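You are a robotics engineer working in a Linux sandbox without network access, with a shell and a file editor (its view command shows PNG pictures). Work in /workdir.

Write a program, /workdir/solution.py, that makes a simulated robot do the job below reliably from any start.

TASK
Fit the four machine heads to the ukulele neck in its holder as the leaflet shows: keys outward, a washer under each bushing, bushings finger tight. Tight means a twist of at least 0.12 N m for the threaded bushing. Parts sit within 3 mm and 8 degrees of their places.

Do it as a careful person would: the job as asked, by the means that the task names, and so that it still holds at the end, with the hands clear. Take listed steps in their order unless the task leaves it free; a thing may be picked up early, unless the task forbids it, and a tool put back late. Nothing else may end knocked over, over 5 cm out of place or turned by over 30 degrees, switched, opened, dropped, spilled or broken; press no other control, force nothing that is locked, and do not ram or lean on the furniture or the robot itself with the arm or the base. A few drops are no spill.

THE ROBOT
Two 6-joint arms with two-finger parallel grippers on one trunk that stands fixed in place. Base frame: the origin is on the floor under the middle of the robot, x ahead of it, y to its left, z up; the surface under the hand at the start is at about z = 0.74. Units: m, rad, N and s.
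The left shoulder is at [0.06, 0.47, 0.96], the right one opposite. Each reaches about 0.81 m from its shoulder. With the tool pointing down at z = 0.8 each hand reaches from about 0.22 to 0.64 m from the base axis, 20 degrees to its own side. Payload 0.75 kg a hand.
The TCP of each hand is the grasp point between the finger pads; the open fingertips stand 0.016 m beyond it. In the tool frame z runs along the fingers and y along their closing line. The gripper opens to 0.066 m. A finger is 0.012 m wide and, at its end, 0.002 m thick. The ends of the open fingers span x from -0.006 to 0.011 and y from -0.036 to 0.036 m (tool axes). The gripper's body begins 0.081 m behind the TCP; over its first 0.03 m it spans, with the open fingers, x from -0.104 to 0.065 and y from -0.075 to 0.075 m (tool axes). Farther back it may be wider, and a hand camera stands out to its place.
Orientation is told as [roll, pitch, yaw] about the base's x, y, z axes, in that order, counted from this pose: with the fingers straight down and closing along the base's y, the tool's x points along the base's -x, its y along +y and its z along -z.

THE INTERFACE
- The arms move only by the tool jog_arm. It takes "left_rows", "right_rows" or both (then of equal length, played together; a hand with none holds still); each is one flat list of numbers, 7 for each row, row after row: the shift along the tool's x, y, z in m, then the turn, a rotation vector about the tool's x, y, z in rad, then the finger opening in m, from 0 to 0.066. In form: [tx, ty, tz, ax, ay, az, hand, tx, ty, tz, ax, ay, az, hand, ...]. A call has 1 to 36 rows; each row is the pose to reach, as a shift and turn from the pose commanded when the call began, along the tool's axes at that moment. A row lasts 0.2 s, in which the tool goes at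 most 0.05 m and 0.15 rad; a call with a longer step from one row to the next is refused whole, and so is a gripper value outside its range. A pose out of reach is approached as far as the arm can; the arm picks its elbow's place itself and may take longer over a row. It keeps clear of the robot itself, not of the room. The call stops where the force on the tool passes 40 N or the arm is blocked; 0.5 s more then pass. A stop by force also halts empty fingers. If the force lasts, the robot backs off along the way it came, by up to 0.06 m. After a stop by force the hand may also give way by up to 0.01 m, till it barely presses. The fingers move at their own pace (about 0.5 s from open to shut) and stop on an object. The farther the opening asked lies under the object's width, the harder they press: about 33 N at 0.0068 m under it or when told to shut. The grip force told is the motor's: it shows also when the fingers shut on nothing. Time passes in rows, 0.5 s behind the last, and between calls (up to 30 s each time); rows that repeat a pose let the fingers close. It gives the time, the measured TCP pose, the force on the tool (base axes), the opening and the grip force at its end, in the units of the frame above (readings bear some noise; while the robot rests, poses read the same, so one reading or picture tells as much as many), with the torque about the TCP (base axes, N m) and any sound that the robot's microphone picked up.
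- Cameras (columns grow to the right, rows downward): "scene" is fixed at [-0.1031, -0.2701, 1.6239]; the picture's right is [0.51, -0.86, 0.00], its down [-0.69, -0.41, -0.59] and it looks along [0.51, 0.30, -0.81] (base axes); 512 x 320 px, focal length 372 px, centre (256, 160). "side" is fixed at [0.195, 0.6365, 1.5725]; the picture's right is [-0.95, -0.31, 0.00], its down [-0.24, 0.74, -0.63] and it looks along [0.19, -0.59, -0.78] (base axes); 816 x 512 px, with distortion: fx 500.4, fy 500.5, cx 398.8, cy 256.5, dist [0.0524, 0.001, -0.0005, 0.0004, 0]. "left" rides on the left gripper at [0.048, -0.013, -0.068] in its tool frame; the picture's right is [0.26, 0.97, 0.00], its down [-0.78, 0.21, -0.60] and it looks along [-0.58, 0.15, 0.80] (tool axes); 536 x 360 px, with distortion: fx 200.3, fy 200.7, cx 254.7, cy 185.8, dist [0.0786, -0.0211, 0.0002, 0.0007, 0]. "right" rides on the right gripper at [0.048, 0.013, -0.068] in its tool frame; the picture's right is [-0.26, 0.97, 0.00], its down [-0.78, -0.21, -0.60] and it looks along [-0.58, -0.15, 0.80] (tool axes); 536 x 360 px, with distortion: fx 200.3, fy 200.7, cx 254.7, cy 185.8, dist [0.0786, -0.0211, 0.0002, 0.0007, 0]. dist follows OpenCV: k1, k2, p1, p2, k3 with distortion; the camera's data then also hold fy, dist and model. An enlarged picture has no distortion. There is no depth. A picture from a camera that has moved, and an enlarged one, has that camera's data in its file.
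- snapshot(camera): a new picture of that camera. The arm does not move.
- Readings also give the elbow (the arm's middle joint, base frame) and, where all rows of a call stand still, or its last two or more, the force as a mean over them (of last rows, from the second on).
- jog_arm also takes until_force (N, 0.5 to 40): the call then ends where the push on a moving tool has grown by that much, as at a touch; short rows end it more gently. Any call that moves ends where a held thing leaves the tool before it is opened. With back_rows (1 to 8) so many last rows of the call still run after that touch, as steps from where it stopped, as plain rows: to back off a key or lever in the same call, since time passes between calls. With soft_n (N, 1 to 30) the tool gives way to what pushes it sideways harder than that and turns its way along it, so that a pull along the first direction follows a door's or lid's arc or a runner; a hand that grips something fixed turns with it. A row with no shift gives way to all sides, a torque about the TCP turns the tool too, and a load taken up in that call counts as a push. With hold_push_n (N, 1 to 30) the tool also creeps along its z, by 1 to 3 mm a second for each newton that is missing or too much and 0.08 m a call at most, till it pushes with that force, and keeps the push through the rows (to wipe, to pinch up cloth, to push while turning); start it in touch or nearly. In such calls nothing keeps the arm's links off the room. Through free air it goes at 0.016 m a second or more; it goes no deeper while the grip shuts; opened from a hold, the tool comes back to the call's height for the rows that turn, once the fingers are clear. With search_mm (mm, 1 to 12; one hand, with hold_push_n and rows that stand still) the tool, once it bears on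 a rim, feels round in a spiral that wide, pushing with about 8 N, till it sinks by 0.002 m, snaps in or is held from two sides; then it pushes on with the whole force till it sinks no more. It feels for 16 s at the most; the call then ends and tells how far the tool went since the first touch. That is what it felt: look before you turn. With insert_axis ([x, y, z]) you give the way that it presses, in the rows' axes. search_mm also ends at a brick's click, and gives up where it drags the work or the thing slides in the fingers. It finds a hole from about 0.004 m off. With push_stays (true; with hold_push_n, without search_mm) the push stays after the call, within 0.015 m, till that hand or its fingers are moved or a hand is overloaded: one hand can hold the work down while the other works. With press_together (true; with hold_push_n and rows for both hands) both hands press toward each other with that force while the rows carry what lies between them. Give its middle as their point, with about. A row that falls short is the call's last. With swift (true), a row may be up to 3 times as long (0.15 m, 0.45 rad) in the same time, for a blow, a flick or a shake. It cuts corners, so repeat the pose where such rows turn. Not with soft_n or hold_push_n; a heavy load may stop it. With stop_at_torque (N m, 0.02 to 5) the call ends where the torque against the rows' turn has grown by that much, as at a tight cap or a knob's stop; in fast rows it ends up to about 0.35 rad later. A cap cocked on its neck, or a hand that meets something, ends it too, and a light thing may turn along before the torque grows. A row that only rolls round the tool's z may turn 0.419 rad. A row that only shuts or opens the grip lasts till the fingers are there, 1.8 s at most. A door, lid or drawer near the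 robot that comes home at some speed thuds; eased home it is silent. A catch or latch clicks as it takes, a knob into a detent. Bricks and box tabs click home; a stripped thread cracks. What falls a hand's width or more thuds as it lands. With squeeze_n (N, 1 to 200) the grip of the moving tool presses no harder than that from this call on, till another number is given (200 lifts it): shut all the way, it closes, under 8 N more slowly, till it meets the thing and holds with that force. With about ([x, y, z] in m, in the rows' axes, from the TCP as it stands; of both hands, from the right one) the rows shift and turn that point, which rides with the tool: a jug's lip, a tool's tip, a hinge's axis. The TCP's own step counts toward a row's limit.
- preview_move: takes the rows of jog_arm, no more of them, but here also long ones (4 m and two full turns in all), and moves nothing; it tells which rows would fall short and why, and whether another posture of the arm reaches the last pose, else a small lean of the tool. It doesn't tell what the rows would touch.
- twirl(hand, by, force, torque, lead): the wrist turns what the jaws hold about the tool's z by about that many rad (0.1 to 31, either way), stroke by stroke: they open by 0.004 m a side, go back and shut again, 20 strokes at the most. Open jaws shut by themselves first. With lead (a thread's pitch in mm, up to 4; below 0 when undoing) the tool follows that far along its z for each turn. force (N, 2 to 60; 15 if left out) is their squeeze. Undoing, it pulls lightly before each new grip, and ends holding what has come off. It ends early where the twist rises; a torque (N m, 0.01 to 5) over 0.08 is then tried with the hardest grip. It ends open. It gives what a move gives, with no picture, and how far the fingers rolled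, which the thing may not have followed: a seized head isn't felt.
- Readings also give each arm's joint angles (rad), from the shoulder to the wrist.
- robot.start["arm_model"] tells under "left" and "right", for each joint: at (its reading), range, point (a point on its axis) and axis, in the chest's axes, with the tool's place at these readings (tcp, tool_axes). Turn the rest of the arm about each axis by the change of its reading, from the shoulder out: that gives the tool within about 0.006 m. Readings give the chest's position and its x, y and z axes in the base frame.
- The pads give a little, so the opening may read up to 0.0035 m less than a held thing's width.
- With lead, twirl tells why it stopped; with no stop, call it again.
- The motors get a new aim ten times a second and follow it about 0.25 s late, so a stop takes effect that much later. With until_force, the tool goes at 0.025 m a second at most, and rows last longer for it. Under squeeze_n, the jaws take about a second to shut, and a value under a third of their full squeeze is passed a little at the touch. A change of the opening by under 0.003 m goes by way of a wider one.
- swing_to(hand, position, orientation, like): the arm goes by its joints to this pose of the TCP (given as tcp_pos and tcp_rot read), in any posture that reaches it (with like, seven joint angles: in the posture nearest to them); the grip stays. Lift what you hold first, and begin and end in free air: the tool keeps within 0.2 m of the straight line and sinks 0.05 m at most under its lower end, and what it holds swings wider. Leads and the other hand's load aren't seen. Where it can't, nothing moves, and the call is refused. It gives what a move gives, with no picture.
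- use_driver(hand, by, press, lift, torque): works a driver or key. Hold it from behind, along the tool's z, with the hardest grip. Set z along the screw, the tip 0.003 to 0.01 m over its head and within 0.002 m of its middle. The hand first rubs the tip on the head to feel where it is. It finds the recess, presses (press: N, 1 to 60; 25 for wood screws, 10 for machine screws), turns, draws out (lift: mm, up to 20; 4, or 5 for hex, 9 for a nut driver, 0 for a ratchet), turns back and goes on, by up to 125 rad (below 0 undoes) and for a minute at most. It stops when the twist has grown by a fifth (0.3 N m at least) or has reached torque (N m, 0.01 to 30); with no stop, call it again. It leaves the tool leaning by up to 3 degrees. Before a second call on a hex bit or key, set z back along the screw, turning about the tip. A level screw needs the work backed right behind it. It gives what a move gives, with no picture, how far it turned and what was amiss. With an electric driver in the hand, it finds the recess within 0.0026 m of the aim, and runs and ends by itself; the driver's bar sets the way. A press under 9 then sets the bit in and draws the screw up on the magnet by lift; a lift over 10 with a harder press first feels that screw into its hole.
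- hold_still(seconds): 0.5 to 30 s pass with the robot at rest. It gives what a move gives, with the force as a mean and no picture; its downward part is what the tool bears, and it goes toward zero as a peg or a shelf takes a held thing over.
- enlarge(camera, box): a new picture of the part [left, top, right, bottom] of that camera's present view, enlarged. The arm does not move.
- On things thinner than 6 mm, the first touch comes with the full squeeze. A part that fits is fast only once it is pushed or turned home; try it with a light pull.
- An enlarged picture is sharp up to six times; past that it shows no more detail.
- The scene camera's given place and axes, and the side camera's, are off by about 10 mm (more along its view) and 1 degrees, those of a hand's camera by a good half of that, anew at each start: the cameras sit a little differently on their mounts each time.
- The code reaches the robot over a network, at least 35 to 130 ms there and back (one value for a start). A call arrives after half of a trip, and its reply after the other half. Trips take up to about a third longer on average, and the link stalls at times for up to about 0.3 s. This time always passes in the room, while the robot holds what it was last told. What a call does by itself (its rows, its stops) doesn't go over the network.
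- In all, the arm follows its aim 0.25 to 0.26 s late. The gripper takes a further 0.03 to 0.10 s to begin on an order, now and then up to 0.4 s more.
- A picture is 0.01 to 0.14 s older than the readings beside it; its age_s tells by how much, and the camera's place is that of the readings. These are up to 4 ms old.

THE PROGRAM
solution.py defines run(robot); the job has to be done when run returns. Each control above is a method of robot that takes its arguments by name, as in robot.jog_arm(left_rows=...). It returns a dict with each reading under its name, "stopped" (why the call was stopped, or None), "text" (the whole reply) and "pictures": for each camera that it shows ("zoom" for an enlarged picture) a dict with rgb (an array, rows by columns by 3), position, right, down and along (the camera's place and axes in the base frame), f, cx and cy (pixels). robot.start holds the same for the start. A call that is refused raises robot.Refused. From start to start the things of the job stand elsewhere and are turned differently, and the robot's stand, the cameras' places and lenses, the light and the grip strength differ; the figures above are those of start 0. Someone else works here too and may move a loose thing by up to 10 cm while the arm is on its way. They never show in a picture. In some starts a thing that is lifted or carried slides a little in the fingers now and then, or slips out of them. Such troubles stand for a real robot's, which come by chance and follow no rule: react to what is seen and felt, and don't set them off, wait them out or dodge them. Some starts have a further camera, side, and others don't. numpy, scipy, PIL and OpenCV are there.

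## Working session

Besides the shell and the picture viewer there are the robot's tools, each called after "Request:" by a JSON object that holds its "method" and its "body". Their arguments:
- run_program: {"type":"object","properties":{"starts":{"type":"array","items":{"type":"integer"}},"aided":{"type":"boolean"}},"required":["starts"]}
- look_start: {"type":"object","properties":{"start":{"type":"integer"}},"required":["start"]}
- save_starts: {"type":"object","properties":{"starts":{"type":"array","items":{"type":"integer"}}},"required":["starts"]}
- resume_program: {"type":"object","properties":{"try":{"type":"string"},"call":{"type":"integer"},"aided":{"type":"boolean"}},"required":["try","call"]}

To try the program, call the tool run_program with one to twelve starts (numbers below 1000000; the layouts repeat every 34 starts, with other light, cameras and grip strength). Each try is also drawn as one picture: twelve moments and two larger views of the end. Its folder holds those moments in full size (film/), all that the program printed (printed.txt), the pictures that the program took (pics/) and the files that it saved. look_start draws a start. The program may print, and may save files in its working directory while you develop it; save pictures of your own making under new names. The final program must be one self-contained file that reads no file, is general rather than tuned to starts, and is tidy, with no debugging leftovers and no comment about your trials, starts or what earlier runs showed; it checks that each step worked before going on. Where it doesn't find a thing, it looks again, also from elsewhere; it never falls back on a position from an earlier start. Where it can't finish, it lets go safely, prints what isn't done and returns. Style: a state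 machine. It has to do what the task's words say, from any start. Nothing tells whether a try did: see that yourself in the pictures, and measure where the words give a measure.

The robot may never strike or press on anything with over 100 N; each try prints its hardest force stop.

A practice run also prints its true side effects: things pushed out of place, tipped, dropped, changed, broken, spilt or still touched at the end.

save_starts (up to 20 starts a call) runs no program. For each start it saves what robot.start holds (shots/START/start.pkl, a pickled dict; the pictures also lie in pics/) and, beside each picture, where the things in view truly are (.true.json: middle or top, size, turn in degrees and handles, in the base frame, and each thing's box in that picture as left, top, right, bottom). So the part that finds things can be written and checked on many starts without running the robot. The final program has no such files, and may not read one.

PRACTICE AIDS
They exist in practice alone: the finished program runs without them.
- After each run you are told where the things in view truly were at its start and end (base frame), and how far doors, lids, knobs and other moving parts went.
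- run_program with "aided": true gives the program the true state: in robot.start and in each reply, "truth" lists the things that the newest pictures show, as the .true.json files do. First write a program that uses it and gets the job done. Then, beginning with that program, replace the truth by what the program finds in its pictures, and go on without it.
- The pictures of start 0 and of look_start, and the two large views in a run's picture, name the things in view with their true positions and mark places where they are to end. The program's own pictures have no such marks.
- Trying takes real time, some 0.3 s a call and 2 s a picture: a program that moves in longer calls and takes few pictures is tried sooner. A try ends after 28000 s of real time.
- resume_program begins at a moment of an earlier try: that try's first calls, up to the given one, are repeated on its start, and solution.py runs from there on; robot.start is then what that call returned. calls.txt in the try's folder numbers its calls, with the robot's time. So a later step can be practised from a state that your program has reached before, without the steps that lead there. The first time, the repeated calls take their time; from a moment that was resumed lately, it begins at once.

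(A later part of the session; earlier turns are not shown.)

```bash
cd /workdir; cat src/p7*.py
```

```text
# ---------------------------------------------------------------------------------------------
# The bench: both arms, and what is known of the things on it
# ---------------------------------------------------------------------------------------------

TABLE, CLUTTER = 0.74, 55 * MM
# Half the size of the patch of table that one picture is searched in.
TILE = np.array([0.075, 0.115])


def around(radius):
    return np.array(list(itertools.product((-1, 1), (-1, 1), (0, 0.6)))) * radius


class Bench:
    def __init__(self, robot):
        self.arms = [Arm(robot, "left"), Arm(robot, "right")]
        self.out, self.parts = set(self.arms), []
        self.holder = self.leaflet = None
        self.surveys = 0

    def loose(self, kind):
        return [part for part in self.parts if part.kind is kind and part.post is None]

    def fitted(self, kind, post=0):
        return next((part for part in self.parts if part.kind is kind and part.post == post), None)

    def open_posts(self, kind):
        return [post for post in range(kind.count) if not self.fitted(kind, post)]

    def missing(self, kinds, sure=False):
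        return [kind for kind in kinds
                if sum(part.kind is kind and not (sure and part.doubtful) for part in self.parts) < kind.count]

    def terrain(self, *without, blind=False, more=()):
        """The height map; where things may lie unseen, it is as high as they are all over."""
        without += tuple(self.in_hand())
        bodies = [(PLATFORM, np.eye(4)), (HOLDER.solids + TAIL.solids, self.holder), (LEAFLET_STEPS, self.leaflet), *more]
        return Terrain(self.holder[2, 3] + CLUTTER * blind, bodies + [p.body for p in self.parts if p not in without])

    def travel(self, arm, goal, blind=False):
        load = carry(arm.held, arm.part.kind.shape.points[::5]) if arm.part else None
        margin = 25 * MM if blind or arm.part and arm.part.kind is NECKS else 12 * MM
        arm.move(*route(arm, goal, self.terrain(blind=blind), load, margin))

    def park(self, arm):
        if arm in self.out:
            rest = pose((0.3, 0.45 * arm.sign, 1.0), attitude(-0.2 * arm.sign))
            arm.move(arm.within_reach(shifted(arm.tool, Z * max(0.0, 0.95 - arm.tool[2, 3]))), rest)
            self.out.remove(arm)

    def use(self, arm):
        for other in self.arms:
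            if other is not arm:
                self.park(other)
        self.out.add(arm)

    def vantages(self, arm, point, distances, offs, yaws, tilts):
        """The tool poses from which an arm can safely look at a point."""
        bearing = heading(point - arm.chain.shoulder)
        tools = np.array([vantage(arm, point, distance, bearing + yaw * DEG, tilt * DEG, off * DEG)
                          for distance, off, yaw, tilt in itertools.product(distances, offs, yaws, tilts)])
        return tools[arm.reaches(tools, 0.005) & (self.terrain(blind=True).hand_room(tools, WIDE) > 25 * MM)]

    # Finding the holder and the leaflet, and calibrating the arms on the holder

    def sight_holder(self, arm, guess, rough):
        view = arm.look(carry(guess, HOLDER.solids[1].corners * (1.7 if rough else 1.05)))
        (x, y, z), yaws = guess[:3, 3], heading(guess[:, 0]) + np.arange(-12, 13, 3) * DEG
        rests = [M for rise in ((-0.012, 0, 0.012) if rough else (0,)) for M in spun(pose(Z * (z + rise)), yaws)]
        matches = Plan(view, (x - 0.05, y - 0.05), (x + 0.05, y + 0.05), z + NEST * MM, 2.5 * MM).scan(HOLDER, rests, 0.1)
        return view, Fit([view], HOLDER, matches[0][1] if matches else guess, [0.02] * 3 + [0.1] * 3,
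                         [8, 6, 6, 5, 5, 4, 4, 3, 3, 2, 1.5, 1, 0.7, 0.7])

    def sight_leaflet(self, arm):
        view = arm.look(self.holder[:3, 3] + np.vstack([at(box(60, 350, -250, 450), z) for z in (0, 120)]))
        shifts = np.mgrid[0.05:0.3:0.007, -0.2:0.35:0.01, 0:1].reshape(3, -1).T
        plane = Plan(view, (0.4, -0.6), (1.2, 0.9), self.holder[2, 3], 4 * MM, 4)
        _, match = plane.best(LEAFLET, [level(self.holder[:3, 3], yaw * DEG) for yaw in range(-130, -49, 2)], shifts)
        return Fit([view], LEAFLET, match, [0.01, 0.01, 0.003, 0.01, 0.01, 0.03], [10, 8, 6, 5, 4])

    def find_holder(self):
        """Looks for the holder and the leaflet from on high; returns the calibration that this begins."""
        arm = self.arms[0]
        self.use(arm)

        def face(point, yaw):
            arm.move(arm.within_reach(vantage(arm, point, 0.35, yaw, 12 * DEG, 19 * DEG)), opening=WIDE)

        for x, y, yaw in ((0.48, 0.06, -0.3), (0.46, -0.06, -0.6), (0.48, 0.2, -0.1), (0.4, 0.06, 0.0)):
            face(np.array([x, y, TABLE]), yaw)
            plane = Plan(arm.look(), (0.25, -0.3), (0.7, 0.35), TABLE + NEST * MM, 2.5 * MM)
            for _, match in plane.scan(HOLDER, spun(pose(Z * TABLE), np.arange(-138, -41, 4) * DEG), 0.25)[:1]:
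                face(match[:3, 3], yaw)
                view, fit = self.sight_holder(arm, match, True)
                log('holder', round(_, 2), round(fit.quality, 2), fmt(fit.pose))  #dev
                if fit.quality > 0.4:
                    calibration = Calibration(self.arms, match)
                    calibration.add(arm, view, fit)
                    self.holder = calibration.holder
                    leaflet = self.sight_leaflet(arm)
                    log('leaflet', round(leaflet.quality, 2), round(leaflet.length, 2), fmt(leaflet.pose))  #dev
                    if leaflet.quality > 0.55 and leaflet.length > 0.5:
                        self.leaflet = level((*leaflet.pose[:2, 3], TABLE), heading(leaflet.pose[:, 0]))
                        return calibration
        raise Setback("the holder and its leaflet weren't found")

    def calibrate(self):
        calibration = self.find_holder()
        beside = inverse(self.holder) @ self.leaflet
        for arm in self.arms:
            self.use(arm)
            arm.grip(WIDE)
            tools = self.vantages(arm, self.holder[:3, 3] + Z * NEST * MM, (0.17, 0.22, 0.28), (14, 24),
                                  range(-140, 141, 20), (-15, 0, 15, 30, 42))
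            views = []
            for tool in varied(arm, tools, 7) + varied(arm, tools[1::2], 4):
                self.travel(arm, tool, blind=True)
                view, fit = self.sight_holder(arm, self.holder, len(views) < 2)
                log(arm.side, 'q %.2f len %.2f' % (fit.quality, fit.length), fmt(inverse(self.holder) @ fit.pose))  #dev
                if fit.quality > 0.4 and fit.length > 0.5:
                    calibration.add(arm, view, fit)
                    self.holder, self.leaflet = calibration.holder, calibration.holder @ beside
                    views.append(view)
                if len(views) == 7:
                    break
            if len(views) < 4:
                raise Setback(f"the {arm.side} hand's camera doesn't see the holder well")
            calibration.add_fingers(arm, views)
            self.holder, self.leaflet = calibration.holder, calibration.holder @ beside
        log('chi', [norm(calibration.misses(k, calibration.values)).round(1) for k in (0, 1)], fmt(self.holder), fmt(self.leaflet))  #dev

    # Finding the loose things

    def watch(self, point, slant):
        """Takes a camera high over a point, as nearly as it can at that slant; returns its arm."""
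        for arm in self.arms[::-1 if point[1] < 0.1 else 1]:
            tools = self.vantages(arm, point, (0.3,), (12,), range(-75, 76, 15), range(-20, 50, 5))
            if len(tools):
                cameras = tools @ arm.eye
                cost = abs(np.arccos(unit(cameras[:, :3, 3] - point)[:, 2]) - slant) + 0.3 * abs(cameras[:, 0, 0])
                self.use(arm)
                if arm.opening < WIDE:
                    arm.grip(WIDE)
                self.travel(arm, tools[cost.argmin()], blind=True)
                return arm
        return None

    def ground(self, *without):
        """The height map of what a loose part may lie on."""
        return self.terrain(*without, *(part for part in self.parts if part.post is None and part.kind.small))

    def spot(self, view, kind, middle, half, ground, floor=0.0):
        """The good fits of a kind of thing in a patch of the table, at about some height over it."""
        eye, floor, fits = view.camera[:3, 3], ground.table + floor, []
        rises = np.unique(ground.heights[abs(ground.heights - floor) < 0.03]) - floor if kind.small else [0]
        plane = Plan(view, middle[:2] - half, middle[:2] + half, floor + kind.outline.middle[2], kind.grain,
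                     90 if kind.small else 200)
        for lies in kind.lies:
            for score, match in plane.scan(kind.outline, [shifted(M, Z * floor) for M in lies], 0.36)[:5]:
                if kind.small and not view.grey(kind.shape, match):
                    continue
                ray, points = (eye - match[:3, 3]) / (eye[2] - match[2, 3]), carry(match, kind.shape.points[::3])
                points[:, :2] += 0.3 * (carry(match, kind.shape.middle) - points)[:, :2]
                points[:, 2] -= points[:, 2].min() - floor
                fits += [kind.fit(view, shifted(match, ray * rise)) for rise in rises
                         if abs(ground.above(points + ray * rise, ground.heights).min()) < 1.5 * MM]
        return [fit for fit in fits if fit.merit > 0.85 * kind.least]

    def blockers(self, *without):
        return [(LEAFLET_STEPS[::3], self.leaflet)] + [p.body for p in self.parts if p.kind.small and p not in without]

    def examine(self, arm, part):
        """Takes a close look at a thing that is thought to lie there and corrects its pose; tells if it's there."""
        kind = part.kind
        view = arm.look(part.middle + (carry(part.pose, kind.shape.corners) - part.middle) * 1.15 if not kind.small
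                        else part.middle + around(kind.shape.size + 0.012))
        view.blockers += self.blockers(part)
        ground = self.ground(part)
        floor = carry(part.pose, kind.shape.corners)[:, 2].min() - ground.table
        fits = [kind.fit(view, part.pose @ mix_up) for mix_up in MIX_UPS.get(kind, [np.eye(4)])]
        fits += self.spot(view, kind, part.pose[:3, 3], 19 * kind.grain, ground, floor)
        fit = max(fits, key=lambda fit: fit.evidence)
        log('examine', kind.name, 'merit %.2f len %.0f lean %.0f' % (fit.merit, fit.length * 1000, lean(fit.pose) / DEG), part.middle * 1000, fmt(inverse(part.pose) @ kind.like(fit.pose, part.pose)), [(round(lean(f.pose) / DEG), round(float(f.merit), 2)) for f in fits] if kind is BUSHINGS else ''); snap('examine', view, (kind.shape, fit.pose))  #dev
        if fit.merit < kind.least or fit.length < 4 * kind.shape.size:
            return False
        part.pose, part.doubtful = kind.like(fit.pose, part.pose), fit.merit < kind.least + 0.09
        return True

    def take_stock(self, arm, view, kinds, point, half, floors=(0.0,)):
        """Adds the things of some kinds that a view shows round a point, if a close look bears them out."""
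        view.blockers.append(self.blockers()[0])
        ground, hand = self.ground(), view.blockers[:1]
        fits = [fit for kind in kinds for floor in floors for fit in self.spot(view, kind, point, half, ground, floor)]
        tried = []
        for fit in sorted(fits, key=lambda fit: -fit.evidence):
            part, view.blockers = Part(fit.kind, fit.pose), hand + self.blockers()
            rivals = [other for other in self.parts if other.kind.small] + [p for p in tried if p.kind is part.kind]
            if (part.kind.small and any(norm((other.middle - part.middle)[:2]) < 0.012 for other in rivals)
                    or not part.kind.small and not self.missing([part.kind])
                    or view.shows(carry(part.pose, part.kind.outline.points)).mean() < 0.75):
                continue
            tried.append(part)
            log('candidate', part.kind.name, 'merit %.2f lean %.0f' % (fit.merit, lean(fit.pose) / DEG))  #dev
            if self.examine(arm, part):
                self.parts.append(part)

    def find_large(self):
        """Looks for the washer board and the neck."""
        for slant, (x, y) in itertools.product((12, 28), ((0.3, -0.16), (0.3, 0.2), (0.4, 0), (0.45, -0.24), (0.42, 0.3))):
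            point, kinds = np.array([x, y, self.holder[2, 3]]), self.missing((BOARDS, NECKS))
            arm = kinds and self.watch(point, slant * DEG)
            if arm:
                self.take_stock(arm, arm.look(), kinds, point + [0.04, -0.07 * (y > 0), 0], np.array([0.2, 0.25]))
        for kind in self.missing((BOARDS, NECKS)):
            raise Setback(f"the {kind.name} wasn't found")

    def sweep(self, slant, again):
        """Looks for small parts all over the table, patch by patch.

        A second sweep reaches farther, looks on top of the holder too, and ends once all are found.
        """
        side, point = 0.08 * again, self.holder[:3, 3]
        unseen = np.mgrid[0.19:0.78:0.02, -0.38 - side:0.34 + side:0.02, point[2]:point[2] + 1].reshape(3, -1).T
        terrain, kinds = self.terrain(), [kind for kind in (HEADS, BUSHINGS, WASHERS) if self.open_posts(kind)]
        unseen = unseen[terrain.above(unseen, terrain.heights) > (-0.07 if again else -0.03)]
        while len(unseen) and (self.missing(kinds, sure=True) or not again):
            together = (abs(unseen[:, None, :2] - unseen[:, :2]) < TILE).all(2)
            nearest = norm(unseen - point).argmin()
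            patch = together[(together.sum(1) * together[nearest]).argmax()]
            point = unseen[patch].mean(0)
            arm = self.watch(point, slant)
            if arm:
                view = arm.look(point + at(oblong(*TILE / MM + 15), 10))
                room = (unseen[:, None] + around(0.016)).reshape(-1, 3)
                seen = view.shows(room).reshape(len(unseen), -1).all(1) & (abs(unseen - point)[:, :2] < TILE + 0.03).all(1)
                patch = seen if (seen & patch).sum() > patch.sum() / 4 else seen | patch
                log('tile', point, arm.side, round(view.f), patch.sum(), len(unseen)); snap('tile', view)  #dev
                self.take_stock(arm, view, kinds, point, TILE + 0.035, (0.0, 0.045)[:1 + again])
            unseen = unseen[~patch]

    def survey(self):
        """Finds all loose things anew."""
        self.parts = [part for part in self.parts if part.post is not None]
        self.find_large()
        for again in (False, True):
            self.sweep((12, 28, 20, 4)[self.surveys % 4] * DEG, again)
            self.surveys += 1
        log('STOCK', [(p.kind.name, np.round(p.middle * 1000).astype(int).tolist(), round(lean(p.pose) / DEG), '?' * int(p.doubtful)) for p in self.parts if p.post is None])  #dev

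    def stops(self, kind, steepest):
        """Poses in which a part may be put down: washers on the board's ridges, the others on the free table."""
        board, terrain = self.loose(BOARDS)[0], self.terrain()
        if kind is WASHERS:
            ridges = [board.pose @ pose(point) for point in at(RIDGES, 18)]
            return [level(M[:3, 3], yaw) for M in ridges for yaw in np.arange(0, 360, 10) * DEG
                    if not any(part.kind.small and norm(part.middle - M[:3, 3]) < 0.025 and part not in self.in_hand()
                               for part in self.parts)]
        free = (terrain.heights <= terrain.table + MM).astype(np.uint8)
        clear = cv2.distanceTransform(free, cv2.DIST_L2, 5) * terrain.GRAIN
        grid = np.mgrid[0.25:0.56:0.01, board.pose[1, 3] - 0.05:0.37:0.01].reshape(2, -1).T
        room = clear[tuple(np.round((grid - terrain.LOW) / terrain.GRAIN).astype(int).T)] - kind.shape.size - 0.015
        merit, spots = np.where(room > 0, np.minimum(room, 0.035) - 0.15 * norm(grid - [0.33, 0]), -np.inf), []
        while len(spots) < 7 and merit.max() > -np.inf:
            spots.append(np.r_[grid[merit.argmax()], terrain.table])
            merit[norm(grid - spots[-1][:2]) < 0.07] = -np.inf
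        rests = [shifted(rest, -carry(rest, kind.shape.middle) * [1, 1, 0]) for rest in kind.rests if lean(rest) < steepest]
        return [level(spot, yaw) @ rest for spot in spots for rest in rests for yaw in np.arange(0, 360, 30) * DEG]

    def in_hand(self):
        return [arm.part for arm in self.arms if arm.part]
```

```bash
cd /workdir; cat src/p8*.py
```

```text
# ---------------------------------------------------------------------------------------------
# Handling: what one hand does with one part
# ---------------------------------------------------------------------------------------------

# For turning a bushing: the squeeze, the opening between strokes, and the opening that shows
# that the hexagon has stood still and forced the fingers apart, which takes over 0.2 N m.
SQUEEZE, LOOSE, FORCED = 20, 28 * MM, 17.5 * MM


def spanner(point, yaw, tilt):
    """The tool pose that grips the hexagon of a bushing at that point, just clear of the washer."""
    return pose(point) @ grasp((0, 0, BARREL + 1 + 4 * np.cos(tilt) + 5 * abs(np.sin(tilt))), yaw, tilt, 4)


class Hands(Bench):
    def seat(self, kind, post):
        """The pose of a part that is fitted right."""
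        if kind is NECKS:
            return self.holder @ pose(Z * kind.seat)
        return self.holder @ level((*POSTS[post] * MM, kind.seat), np.sign(POSTS[post][1]) * np.pi / 2)

    def assembly(self, *without):
        return [part.body for part in self.parts if part.post is not None and part not in without]

    # Looking

    def check_hold(self, arm, view=None):
        """Measures how the part sits in the fingers; returns the angle by which that has changed."""
        kind, tool = arm.part.kind, arm.tool
        view = view or arm.look(carry(arm.load, kind.shape.middle + (kind.shape.corners - kind.shape.middle) * 1.5))
        slides = sorted(itertools.product((0, -4, 4), (0, 4, 8, -4), (0, -15, 15, -35, 35)), key=lambda s: norm(s * np.array([4, 4, 1])))
        guesses = (shifted(turned(arm.load, turn(tool[:3, 1] * angle * DEG * (1 if kind.small else 0.15)), carry(tool, PAD)),
                           tool[:3, :3] @ [x, 0, z] * MM) for x, z, angle in slides)
        spread = [2 * MM, 1 * MM, 1.5 * MM, 1 * DEG, 4 * DEG, 3 * DEG]
        reaches = [2.5, 2, 1.5, 1, 0.7, 0.5, 0.5] if kind.small else [5, 4, 3, 2, 1.5, 1, 1]
        fit = best_fit(view, kind.shape, guesses, 0.5, spread, reaches, tool[:3, :3])
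        log('inhand', kind.name, 'merit %.2f' % fit.merit, arm.gap, fmt(inverse(arm.load) @ fit.pose)); snap('inhand', view, (kind.shape, fit.pose))  #dev
        if fit.merit < 0.36:
            raise Setback(f"the {kind.name} isn't seen in the fingers")
        change, arm.held = norm(six(inverse(arm.load) @ fit.pose)[3:]), inverse(tool) @ fit.pose
        view.blockers.append((kind.shape.solids, fit.pose))
        return change

    def sight_seat(self, arm, kind, post):
        """Where the camera sees a part's seat to be, and a close view of it."""
        seat, reaches = self.seat(kind, post), [3, 2, 1.5, 1, 0.7, 0.5, 0.5]
        points = carry(seat, around(0.045))
        view = arm.look(np.vstack([points, carry(arm.load, kind.shape.corners)]) if arm.part else points)
        if arm.part and self.check_hold(arm, view) > 6 * DEG:
            raise Setback(f"the {kind.name} has turned in the fingers")
        neck, head = self.fitted(NECKS), self.fitted(HEADS, post)
        shape, M = (HOLDER, self.holder) if kind is HEADS else (NECK, neck.pose)
        held = view.blockers[:]
        view.blockers += self.assembly(neck) + [(HEAD.solids, seat)] * (kind is HEADS and not arm.part)
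        fit = Fit([view], shape, M, [1.5 * MM] * 3 + [0.4 * DEG] * 3, [4] + reaches)
        log('base', 'merit %.2f len %.2f' % (fit.merit, fit.length), fmt(inverse(M) @ fit.pose)); snap('base', view, (shape, fit.pose))  #dev
        if fit.merit < 0.3:
            raise Setback(f"the {kind.name}'s place isn't seen")
        seat = carry(fit.pose @ inverse(M), seat[:3, 3])
        if kind is HEADS:
            view.blockers = held + self.assembly(head) + [(HOLDER.solids[:1], fit.pose)]
            return seat, view
        view = arm.look(seat + np.vstack([around(0.014), around(0.007) + Z * kind.entry]))
        view.blockers = held
        guess = pose(seat + Z * (kind.entry - POST * MM))
        top = Fit([view], POST_TOP, guess, [1 * MM, 1 * MM, 0.1 * MM] + [0.1 * DEG] * 3, [2.5, 2, 1.5, 1, 0.7, 0.5, 0.4])
        log('post', 'merit %.2f len %.3f' % (top.merit, top.length), (top.pose - guess)[:3, 3] * 1000); snap('post', view, (POST_TOP, top.pose))  #dev
        if top.merit > 0.3:
            seat = seat + (top.pose - guess)[:3, 3]
        view.blockers.append(([prism(ring(4.95), 36, POST)], top.pose))
        return seat, view

    def sight_fitted(self, arm, part, post):
        """Looks for a part at a post. Returns its pose and its offset from its seat, or None."""
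        kind = part.kind
        seat, view = self.sight_seat(arm, kind, post)
        yaw = heading((part.pose if kind is BUSHINGS else self.seat(kind, post))[:, 0])
        heights = np.clip(part.pose[2, 3] - self.seat(kind, post)[2, 3], 0, 7 * MM), 0, 3 * MM, 6 * MM
        guesses = (level(seat + Z * height, yaw + spin * DEG) for height in heights
                   for spin in ((0, 20, -20) if kind is BUSHINGS else (0,)))
        fit = best_fit(view, kind.shape, guesses, 0.58, [1 * MM] * 2 + [3 * MM, 2 * DEG, 2 * DEG, 10 * DEG],
                       [3, 2.5, 2, 1.5, 1, 0.7, 0.5])
        offset = fit.pose[:3, 3] - seat
        log('fitted', kind.name, post, 'merit %.2f' % fit.merit, offset * 1000, 'lean %.1f yaw %.1f' % (lean(fit.pose) / DEG, wrap(heading(fit.pose[:, 0]) - yaw) / DEG)); snap('fitted', view, (kind.shape, fit.pose))  #dev
        return (fit.pose, offset) if fit.merit > kind.least * 0.9 else None

    def judge(self, arm, part, post):
        """Looks whether a part sits right at a post, and notes it. Tells if it is seen there at all."""
        kind, seen = part.kind, self.sight_fitted(arm, part, post)
        if seen:
            M, offset = seen
            sits = norm(offset[:2]) < 2.5 * MM and offset[2] < (8.5 if kind is BUSHINGS else 2.2) * MM and lean(M) < 5 * DEG
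            part.pose, part.post = pose(self.seat(kind, post)[:3, 3] + offset, M[:3, :3]), post if sits else None
            part.tight = part.tight and sits and offset[2] < 1.5 * MM
        return bool(seen)

    # Picking up and putting down

    def pick_up(self, arm, part, grip, opening):
        kind = part.kind
        self.use(arm)
        arm.grip(opening, squeeze_n=200)
        for _ in range(3):
            self.travel(arm, shifted(part.pose @ grip, Z * 0.04), blind=norm(arm.tool[:3, 3] - part.middle) > 0.1)
            expected = part.pose @ grip
            if not self.examine(arm, part):
                self.parts.remove(part)
                raise Setback(f"the {kind.name} is no longer there")
            goal, terrain = part.pose @ grip, self.terrain(part)
            if np.isinf(effort(arm, goal[None], (opening, kind.width), terrain, 7 * MM)[0]):
                raise Setback(f"the {kind.name} doesn't lie as it seemed to")
            if norm((goal - expected)[:3, 3]) < 5 * MM:
                break
        # Where the fingertips have next to no room, they feel for the ground.
        above = 2.5 * MM * (kind is WASHERS and terrain.hand_room(goal, kind.width, terrain.heights) < 1.5 * MM)
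        arm.move(shifted(goal, Z * 0.02), shifted(goal, Z * above), pace=0.008)
        arm.hover(carry(goal, PAD) + Z * above, PAD, 0.7 * MM, 1.0 * MM, 8)
        if above:
            arm.sink(PAD, 5 * MM)
        arm.grip(0.0)
        log('gap', arm.gap, fmt(inverse(goal) @ arm.tool))  #dev
        if not -3.5 * MM < arm.gap - kind.width < 2.5 * MM:
            arm.grip(opening)
            self.parts.remove(part)
            raise Setback(f"the fingers missed the {kind.name}")
        if kind.flats and arm.gap < kind.width + 0.5 * MM:
            closing = arm.tool[:3, 1]
            flat = max((part.pose[:3, :3] @ flat for flat in kind.flats), key=closing.dot)
            part.pose = turned(part.pose, swing(flat, closing), carry(goal, PAD))
        part.doubtful = False
        arm.part, arm.held, arm.picked_at = part, inverse(arm.tool) @ part.pose, goal
        arm.held[1, 3] -= carry(arm.held, carry(grip, PAD))[1]
        arm.lift(0.02)
        self.check_hold(arm)

    def bring(self, arm, goal, height, pace=0.008, **options):
        """Moves the held part in a straight line to some height over a pose."""
        arm.move(shifted(goal, Z * height) @ inverse(arm.held), pace=pace, **options)

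    def carry_over(self, arm, goal, height):
        self.use(arm)
        self.travel(arm, shifted(goal, Z * height) @ inverse(arm.held))

    def let_go(self, arm):
        part = arm.part
        part.pose, arm.part = arm.load, None
        arm.grip(part.kind.opening)
        arm.lift(0.025, 0.008)
        return part

    def put_down(self, arm, goal):
        kind = arm.part.kind
        self.carry_over(arm, goal, 0.03)
        self.bring(arm, goal, 0.012)
        view = arm.look(carry(goal, around(0.07 if kind is WASHERS else kind.shape.size * 1.6)))
        if self.check_hold(arm, view) > 6 * DEG:
            raise Setback(f"the {kind.name} has turned in the fingers")
        if kind is WASHERS:
            board = self.loose(BOARDS)[0]
            view.blockers += self.blockers(arm.part)
            fit = Fit([view], BOARD, board.pose, [2 * MM] * 2 + [1 * MM, 0.004, 0.004, 0.02], [4, 3, 2, 1.5, 1, 0.7, 0.7])
            log('board', 'merit %.2f' % fit.merit, fmt(inverse(board.pose) @ fit.pose)); snap('board', view, (BOARD, fit.pose))  #dev
            if fit.merit > 0.3:
                goal = pose((fit.pose @ inverse(board.pose) @ goal)[:3, 3], goal[:3, :3])
        self.bring(arm, goal, 2.5 * MM, 0.005)
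        arm.hover(goal[:3, 3] + Z * 2 * MM, arm.held[:3, 3], 0.8 * MM, 1 * MM, 8)
        arm.sink(arm.held[:3, 3], 3.5 * MM)
        log('down', fmt(inverse(goal) @ arm.load))  #dev
        self.let_go(arm).pose = goal

    def put_back(self, arm):
        """Lets go, low over the place that it came from, of a part whose pose in the fingers isn't known."""
        if arm.gap > 1 * MM:
            self.travel(arm, shifted(arm.picked_at, Z * 0.04))
            arm.move(shifted(arm.picked_at, Z * 0.006), pace=0.005, learn=0)
        self.parts.remove(self.let_go(arm))

    # Fitting

    def enter(self, arm, goal, post):
        """Brings the held part past the entry of its place; returns its seat as seen."""
        kind = arm.part.kind
        self.carry_over(arm, goal, kind.entry + 0.025)
        for attempt in range(12):
            if attempt % 3 == 0:
                self.bring(arm, goal, kind.entry + (8 if kind is HEADS else 16) * MM)
                seat = pose(self.sight_seat(arm, kind, post)[0], goal[:3, :3])
            aim = shifted(seat, (attempt > 1) * 0.6 * MM * np.array([np.cos(2.4 * attempt), np.sin(2.4 * attempt), 0]))
            self.bring(arm, aim, kind.entry + 3 * MM, 0.005)
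            arm.hover(aim[:3, 3] + Z * (kind.entry + 2.5 * MM), arm.held[:3, 3], 0.5 * MM)
            before = (arm.load - seat)[:3, 3] * 1000  #dev
            arm.sink(arm.held[:3, 3], 10 * MM)
            log('SUNK', kind.name, arm.side, post, attempt, 'tilt %.0f' % (np.arccos(-arm.tool[2, 2]) / DEG), before, (arm.load - seat)[:3, 3] * 1000, 'in' if arm.load[2, 3] - seat[2, 3] < kind.entry - 3.2 * MM else 'BLOCKED')  #dev
            if arm.load[2, 3] - seat[2, 3] < kind.entry - 3.2 * MM:
                return seat
            arm.lift(0.011, 0.004)
        raise Setback(f"the {kind.name} doesn't go in")

    def fit_part(self, arm, goal, post):
        kind = arm.part.kind
        seat = self.enter(arm, goal, post)
        if kind is WASHERS:
            # It is let go well centred, for the bushing to pass through, with the fingertips just clear.
            height = 2 * MM - carry(inverse(arm.held), hand_points(round(kind.width, 3))[0])[:, 2].min()
            self.bring(arm, seat, height, 0.005)
            arm.hover(seat[:3, 3] + Z * height, arm.held[:3, 3], 0.8 * MM)
            seat[:3, 3] = self.sight_seat(arm, kind, post)[0]
            arm.hover(seat[:3, 3] + Z * height, arm.held[:3, 3], 0.3 * MM)
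        elif kind is BUSHINGS:
            self.bring(arm, seat, 4.5 * MM, 0.003, learn=0)
        log('release', (arm.load - seat)[:3, 3] * 1000)  #dev
        part = self.let_go(arm)
        part.pose = shifted(self.seat(kind, post), Z * 6 * MM * (kind is BUSHINGS))
        part.pose[:3, :3] = goal[:3, :3]
        if not self.judge(arm, part, post):
            self.parts.remove(part)
        if part.post is None:
            raise Setback(f"the {kind.name} doesn't sit right")

    def sight_neck(self, watcher, arm, guess):
        """The neck's pose, as the other hand's camera sees it over the holder."""
        view = watcher.look(np.vstack([carry(guess, NECK.solids[0].corners), carry(self.holder, HOLDER.solids[1].corners)]))
        view.blockers.append((hand_solids(arm.gap) + PALM, arm.tool))
        neck = Fit([view], NECK, guess, [3 * MM] * 3 + [1 * DEG] * 3, [6, 5, 4, 3, 2, 1.5, 1, 0.7, 0.7])
        view.blockers += [(NECK.solids, neck.pose)] + self.assembly(self.fitted(NECKS))
        holder = Fit([view], HOLDER, self.holder, [1.5 * MM] * 3 + [0.3 * DEG] * 3, [3, 2, 1.5, 1, 0.7, 0.7])
        seen = self.holder @ inverse(holder.pose) @ neck.pose
        log('neck %.2f holder %.2f' % (neck.merit, holder.merit), 'off', fmt(inverse(self.seat(NECKS, 0)) @ seen), 'from guess', fmt(inverse(guess) @ seen)); snap('neck', view, (NECK, neck.pose), (HOLDER, holder.pose))  #dev
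        if min(neck.merit, holder.merit) < 0.3:
            raise Setback("the neck isn't seen over the holder")
        return seen

    def fit_neck(self, arm, goal):
        watcher, entry = self.arms[1 - self.arms.index(arm)], NECKS.entry
        self.carry_over(arm, goal, entry + 0.025)
        self.bring(arm, goal, entry + 0.01)
        self.check_hold(arm)
        point = goal[:3, 3] + Z * 0.02
        tools = self.vantages(watcher, point, (0.2, 0.24), (14,), range(-40, 41, 10), range(0, 50, 5))
        tools = tools[(tools[:, :3, 3] - point) @ goal[:3, 0] > 0.04]
        if not len(tools):
            raise Setback("the other hand can't watch the neck")
        self.out.add(watcher)
        watcher.grip(WIDE)
        self.travel(watcher, tools[tools[:, 2, 2].argmin()], blind=True)

        def lower(height, hover):
            """Takes the neck to a height over its seat, and returns by how much it is seen to stay above that."""
            self.bring(arm, goal, height, 0.004, learn=float(height > entry))
            if hover and arm.load[2, 3] - goal[2, 3] < height + 5 * MM:
                arm.hover(goal[:3, 3] + Z * height, arm.held[:3, 3], 0.6 * MM)
            arm.held = inverse(arm.tool) @ self.sight_neck(watcher, arm, arm.load)
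            return arm.load[2, 3] - goal[2, 3] - height

        arm.held = inverse(arm.tool) @ self.sight_neck(watcher, arm, arm.load)
        for height, hover in ((entry + 5 * MM, True), (entry + 4 * MM, True), (entry - 6 * MM, False), (12 * MM, True)):
            if lower(height, hover) > 5 * MM and height < entry:
                raise Setback("the neck catches on the posts")
        for _ in range(4):
            lower(11 * MM, True)
            if lower(0.0, False) < 4.5 * MM:
                break
        else:
            raise Setback("the neck catches on the heads")
        part = self.let_go(arm)
        part.pose = self.sight_neck(watcher, arm, goal)
        if norm((part.pose - goal)[:3, 3]) > 2.8 * MM or lean(part.pose) > 2 * DEG:
            raise Setback("the neck doesn't sit right")
        part.pose, part.post = level((*part.pose[:2, 3], goal[2, 3]), heading(part.pose[:, 0])), 0

    # Screwing

    def room_to_turn(self, part):
        """The arm, the middle yaw and the tilt with which strokes of a sixth of a turn are easiest."""
        tilts, yaws = np.arange(-10, 56, 5) * DEG, np.arange(0, 360, 10) * DEG
        tools = np.array([[spanner(self.seat(BUSHINGS, part.post)[:3, 3], yaw, tilt) for yaw in yaws] for tilt in tilts])
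        terrain = self.terrain(*(other for other in self.parts if other.kind.small and other.post == part.post))
        costs = np.array([effort(arm, tools, (LOOSE, BUSHINGS.width), terrain, 3 * MM) for arm in self.arms])
        costs = sum(np.roll(costs if abs(k) < 4 else np.minimum(costs, 20), k, axis=2) for k in range(-4, 5))
        if np.isinf(costs.min()):
            raise Setback("no hand has room to turn the bushing")
        arm, tilt, yaw = np.unravel_index(costs.argmin(), costs.shape)
        log('SPANNER', part.post, self.arms[arm].side, 'tilt', tilts[tilt] / DEG, 'yaw', yaws[yaw] / DEG, 'cost %.1f' % (costs.min() / 9))  #dev
        return self.arms[arm], yaws[yaw], tilts[tilt]

    def screw_down(self, part):
        """Turns a bushing, stroke by stroke, until it stands still on its seat and forces the fingers apart."""
        arm, middle, tilt = self.room_to_turn(part)
        point, yaw, heights, forced = part.pose[:3, 3], middle, [], False

        def swing_round(to, opening, **options):
            nonlocal yaw
            yaws = np.linspace(yaw, to, int(abs(to - yaw) / (6.1 * DEG)) + 2)[1:]
            joints = arm.path([spanner(point, y, tilt) for y in yaws], 0.04)
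            joints = [arm.command - arm.lead] * 2 * (opening != arm.opening) + joints + joints[-1:]
            arm.drive(joints, [opening] * len(joints), **options)
            yaw = to

        self.use(arm)
        arm.grip(LOOSE)
        self.travel(arm, shifted(spanner(point, yaw, tilt), Z * 0.03))
        while True:
            seen = self.sight_fitted(arm, part, part.post)
            if not seen:
                raise Setback("the bushing isn't seen on its post")
            point, height = seen[0][:3, 3], seen[1][2]
            part.pose = level(self.seat(BUSHINGS, part.post)[:3, 3] + Z * height, heading(seen[0][:, 0]))
            if forced and height < 1.3 * MM:
                break
            if len(heights) > 2 and heights[-3] - height < 0.8 * MM:
                raise Setback("the bushing doesn't go down")
            start = middle + 35 * DEG - (middle + 35 * DEG - heading(part.pose[:, 0])) % (60 * DEG)
            if not heights:
                arm.move(spanner(point, yaw, tilt), pace=0.008)
            heights, forced = heights + [height], False
            for _ in range(7):
                swing_round(start, LOOSE)
                arm.hover(carry(spanner(point, yaw, tilt), PAD), PAD, 1.2 * MM, 0.9 * MM, 6)
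                for end in (middle, middle - 30 * DEG):
                    if end < yaw:
                        swing_round(end, 0.0, learn=0, squeeze_n=SQUEEZE)
                        log('  stroke', 'gap %.1f' % (arm.gap * 1000), 'torque', _rec.last[arm.side + '_torque'][2], (carry(arm.tool, PAD) - carry(spanner(point, yaw, tilt), PAD)) * 1000, _rec.last.get('sound', '')) #dev
                        forced = arm.gap > FORCED
                    if forced:
                        break
                if forced:
                    break
                part.pose = turned(part.pose, turn(Z * (yaw - start)), part.pose[:3, 3])
                point, start = point - Z * (start - yaw) / (2 * np.pi) * MM, middle + 30 * DEG
            swing_round(middle, LOOSE)
        part.tight = True
        arm.lift(0.03)


# ---------------------------------------------------------------------------------------------
# The job, as a state machine
# ---------------------------------------------------------------------------------------------

State = enum.Enum("State", "CALIBRATE SURVEY CHOOSE PICK PLACE TIGHTEN INSPECT RECOVER GIVE_UP FINISH")
# So many setbacks and regrasps may follow one another without a part getting fitted.
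PATIENCE = 12
PATIENCE = 7  #dev


class Job(Hands):
    """Each state is a method that returns the next state."""

    def __init__(self, robot):
        super().__init__(robot)
        self.calibrated, self.move, self.inspected = False, None, HEADS
        self.tries, self.setbacks, self.best = 0, 0, 0

    def slack_bushings(self):
        return [part for part in self.parts if part.kind is BUSHINGS and part.post is not None and not part.tight]

    def stage(self):
        """The kind of part whose turn it is."""
        return next((kind for kind in FITTINGS if self.open_posts(kind)), None)

    def next_move(self, kind):
        """The best move toward the open post that is hardest to get at."""
        planner, options = Planner(self.arms, kind, self.setbacks), []
        starts = {part: planner.start(part, self.terrain(part)) for part in self.in_hand() or self.loose(kind)}
        for post in self.open_posts(kind):
            yaws = np.arange(0, 360 if kind in (WASHERS, BUSHINGS) else 1, 10) * DEG
            goals = [self.seat(kind, post) @ level((0, 0, 0), yaw) for yaw in yaws]
            terrain = self.terrain(*self.loose(NECKS)) if kind is NECKS else self.terrain(self.fitted(HEADS, post))
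            raised = shifted(np.array(goals), Z * 6 * MM * (kind in (WASHERS, BUSHINGS)))
            options.append((2 * planner.efforts(raised, terrain), goals, post))
        stops = between = None
        for final, goals, post in sorted(options, key=lambda option: -option[0][..., :-1].min()):
            move = planner.best(starts, goals, post, final + (0 if kind is self.stage() else np.inf))
            if move.cost > final.min() + 7:
                if stops is None:
                    steepest = max(lean(planner.holding.load if planner.holding else part.pose) for part in starts)
                    stops = self.stops(kind, steepest + 50 * DEG)
                    between = planner.efforts(stops, self.terrain()) if stops else None
                if stops:
                    move = min(move, planner.detour(starts, stops, between, final), key=lambda move: move.cost)
            if np.isfinite(move.cost):
                return move
        return None

    def stranded(self):
        """The bushings that no hand could grip once the heads and the neck are in the way."""
        if self.fitted(NECKS):
            return []
        planner = Planner(self.arms, BUSHINGS, 0)
        terrain = self.terrain(*(part for part in self.parts if part.kind is not BOARDS), more=[
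            (kind.shape.solids, self.seat(kind, post)) for kind in (HEADS, NECKS) for post in range(kind.count)])
        return [part for part in self.loose(BUSHINGS) if not part.doubtful and np.isinf(planner.start(part, terrain).min())]

    def keen_move(self, parts):
        """The best grasp of one of some parts that are hard to get at, with the fingers just wide enough."""
        moves = []
        for part, arm in itertools.product(parts, self.arms):
            kind, (grips, costs) = part.kind, part.kind.keen_grasps
            costs = costs + effort(arm, part.pose @ grips, (kind.narrow, kind.width), self.terrain(part), 4 * MM)
            costs += 0.1 * self.setbacks * np.random.default_rng(self.setbacks).random(len(costs))
            moves.append(Move(costs.min(), part, arm, grips[costs.argmin()], kind.narrow))
        return min((move for move in moves if np.isfinite(move.cost)), key=lambda move: move.cost, default=None)

    def do_calibrate(self):
        self.calibrate()
        self.calibrated = True
        return State.SURVEY

    def do_survey(self):
        self.survey()
        return State.CHOOSE

    def do_choose(self):
        kind = self.stage()
        if self.slack_bushings():
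            return State.TIGHTEN
        if kind is not self.inspected and kind is not WASHERS:
            return State.INSPECT
        if kind is None:
            return State.FINISH
        if not self.loose(kind):
            raise Setback(f"no {kind.name} was found")
        if self.in_hand():
            self.move = self.next_move(self.in_hand()[0].kind)
        else:
            self.move = self.keen_move(self.stranded()) or self.next_move(kind) or self.keen_move(self.loose(kind))
        if self.move is None:
            for arm in self.arms:
                if arm.part:
                    self.put_back(arm)
            raise Setback(f"no {kind.name} can be taken to its place")
        m = self.move; log('PLAN', m.part.kind.name, m.arm.side, 'post', m.post, 'cost %.1f' % m.cost, 'held' if m.arm.part else 'from %s lean %.0f tilt %.0f' % (m.part.middle * 1000, lean(m.part.pose) / DEG, np.arccos(-(m.part.pose @ m.grip)[2, 2]) / DEG), 'KEEN' if m.goal is None else 'to %s lean %.0f' % (m.goal[:3, 3] * 1000, lean(m.goal) / DEG))  #dev
        return State.PLACE if self.in_hand() else State.PICK

    def do_pick(self):
        self.pick_up(self.move.arm, self.move.part, self.move.grip, self.move.opening)
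        return State.CHOOSE

    def do_place(self):
        _, part, arm, _, _, goal, post = self.move
        if post is None:
            self.tries += 1
            self.put_down(arm, goal)
        elif part.kind is NECKS:
            self.fit_neck(arm, goal)
        else:
            self.fit_part(arm, goal, post)
        return State.CHOOSE

    def do_tighten(self):
        self.screw_down(self.slack_bushings()[0])
        return State.CHOOSE

    def do_inspect(self):
        """Looks at what is uppermost at each post, and whether a lost part has landed there."""
        doubts = []
        for post in range(4):
            for kind in (BUSHINGS, WASHERS) if self.fitted(NECKS) else (HEADS,):
                part = self.fitted(kind, post)
                if part or kind is self.stage() and self.missing([kind]):
                    doubts.append((part or Part(kind, self.seat(kind, post)), post))
                if part:
                    break
        arm = self.arms[0]
        self.use(arm)
        arm.grip(WIDE)
        point = self.holder[:3, 3] + Z * 0.04
        tools = self.vantages(arm, point, (0.17,), (18,), range(-90, 91, 15), range(5, 41, 5))
        for tool in varied(arm, tools, 3):
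            self.travel(arm, tool, blind=True)
            for part, post in doubts[:]:
                known = part in self.parts
                if self.judge(arm, part, post) and (part.post is not None or not known):
                    doubts.remove((part, post))
                    self.parts += [part] * (not known)
            if not any(part in self.parts for part, _ in doubts):
                break
        self.parts = [part for part in self.parts if (part, part.post) not in doubts]
        self.inspected = self.stage()
        return State.SURVEY if self.inspected and self.missing([self.inspected]) else State.CHOOSE

    def do_recover(self):
        """Takes the hands out of the work, and finds out what they hold."""
        for arm in self.arms:
            if arm not in self.out:
                continue
            if not arm.part and arm.opening < 0.02:
                arm.grip(min(arm.gap + 0.012, WIDE))
            if not arm.part or arm.gap > 1 * MM:
                arm.lift(np.clip(0.86 - arm.tool[2, 3], 0.005, 0.045), 0.008)
            if arm.part:
                try:
                    self.check_hold(arm)
                except Setback:
                    self.put_back(arm)
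        if not self.calibrated:
            return State.CALIBRATE
        if self.in_hand():
            return State.CHOOSE
        if self.missing([BOARDS]):
            return State.SURVEY
        return State.INSPECT if self.missing([self.stage() or BUSHINGS]) or self.slack_bushings() else State.CHOOSE

    def do_give_up(self):
        for arm in self.arms:
            if arm.part:
                self.put_back(arm)
        return State.FINISH

    def do_finish(self):
        for arm in self.arms:
            if not arm.part and arm.opening < 0.02:
                arm.grip(LOOSE)
            self.park(arm)

    def run(self):
        state = State.CALIBRATE
        for _ in range(1000):
            log('STATE', state.name, 'time', _rec.time, 'cpu %.0f' % time.process_time())  #dev
            try:
                state = getattr(self, "do_" + state.name.lower())()
            except Setback as setback:
                print(f"{state.name.capitalize()}: {setback}.")
                log('SETBACK', setback)  #dev
                self.tries, self.setbacks = self.tries + 1, self.setbacks + 1
                state = {State.GIVE_UP: State.FINISH, State.FINISH: None}.get(state, State.RECOVER)
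            done = sum((part.post is not None) + part.tight for part in self.parts)
            if done > self.best:
                self.best, self.tries = done, 0
            if state is None:
                break
            if self.tries > PATIENCE and state is not State.FINISH:
                state = State.GIVE_UP
        left = [f"{kind.name}: {len(self.open_posts(kind))} not fitted" for kind in FITTINGS if self.open_posts(kind)]
        left += [f"bushing: {len(self.slack_bushings())} not tight"] * bool(self.slack_bushings())
        print("Not done - " + "; ".join(left) + "." if left else "Done: all parts are fitted and the bushings are tight.")


def run(robot):
    Job(robot).run()
```

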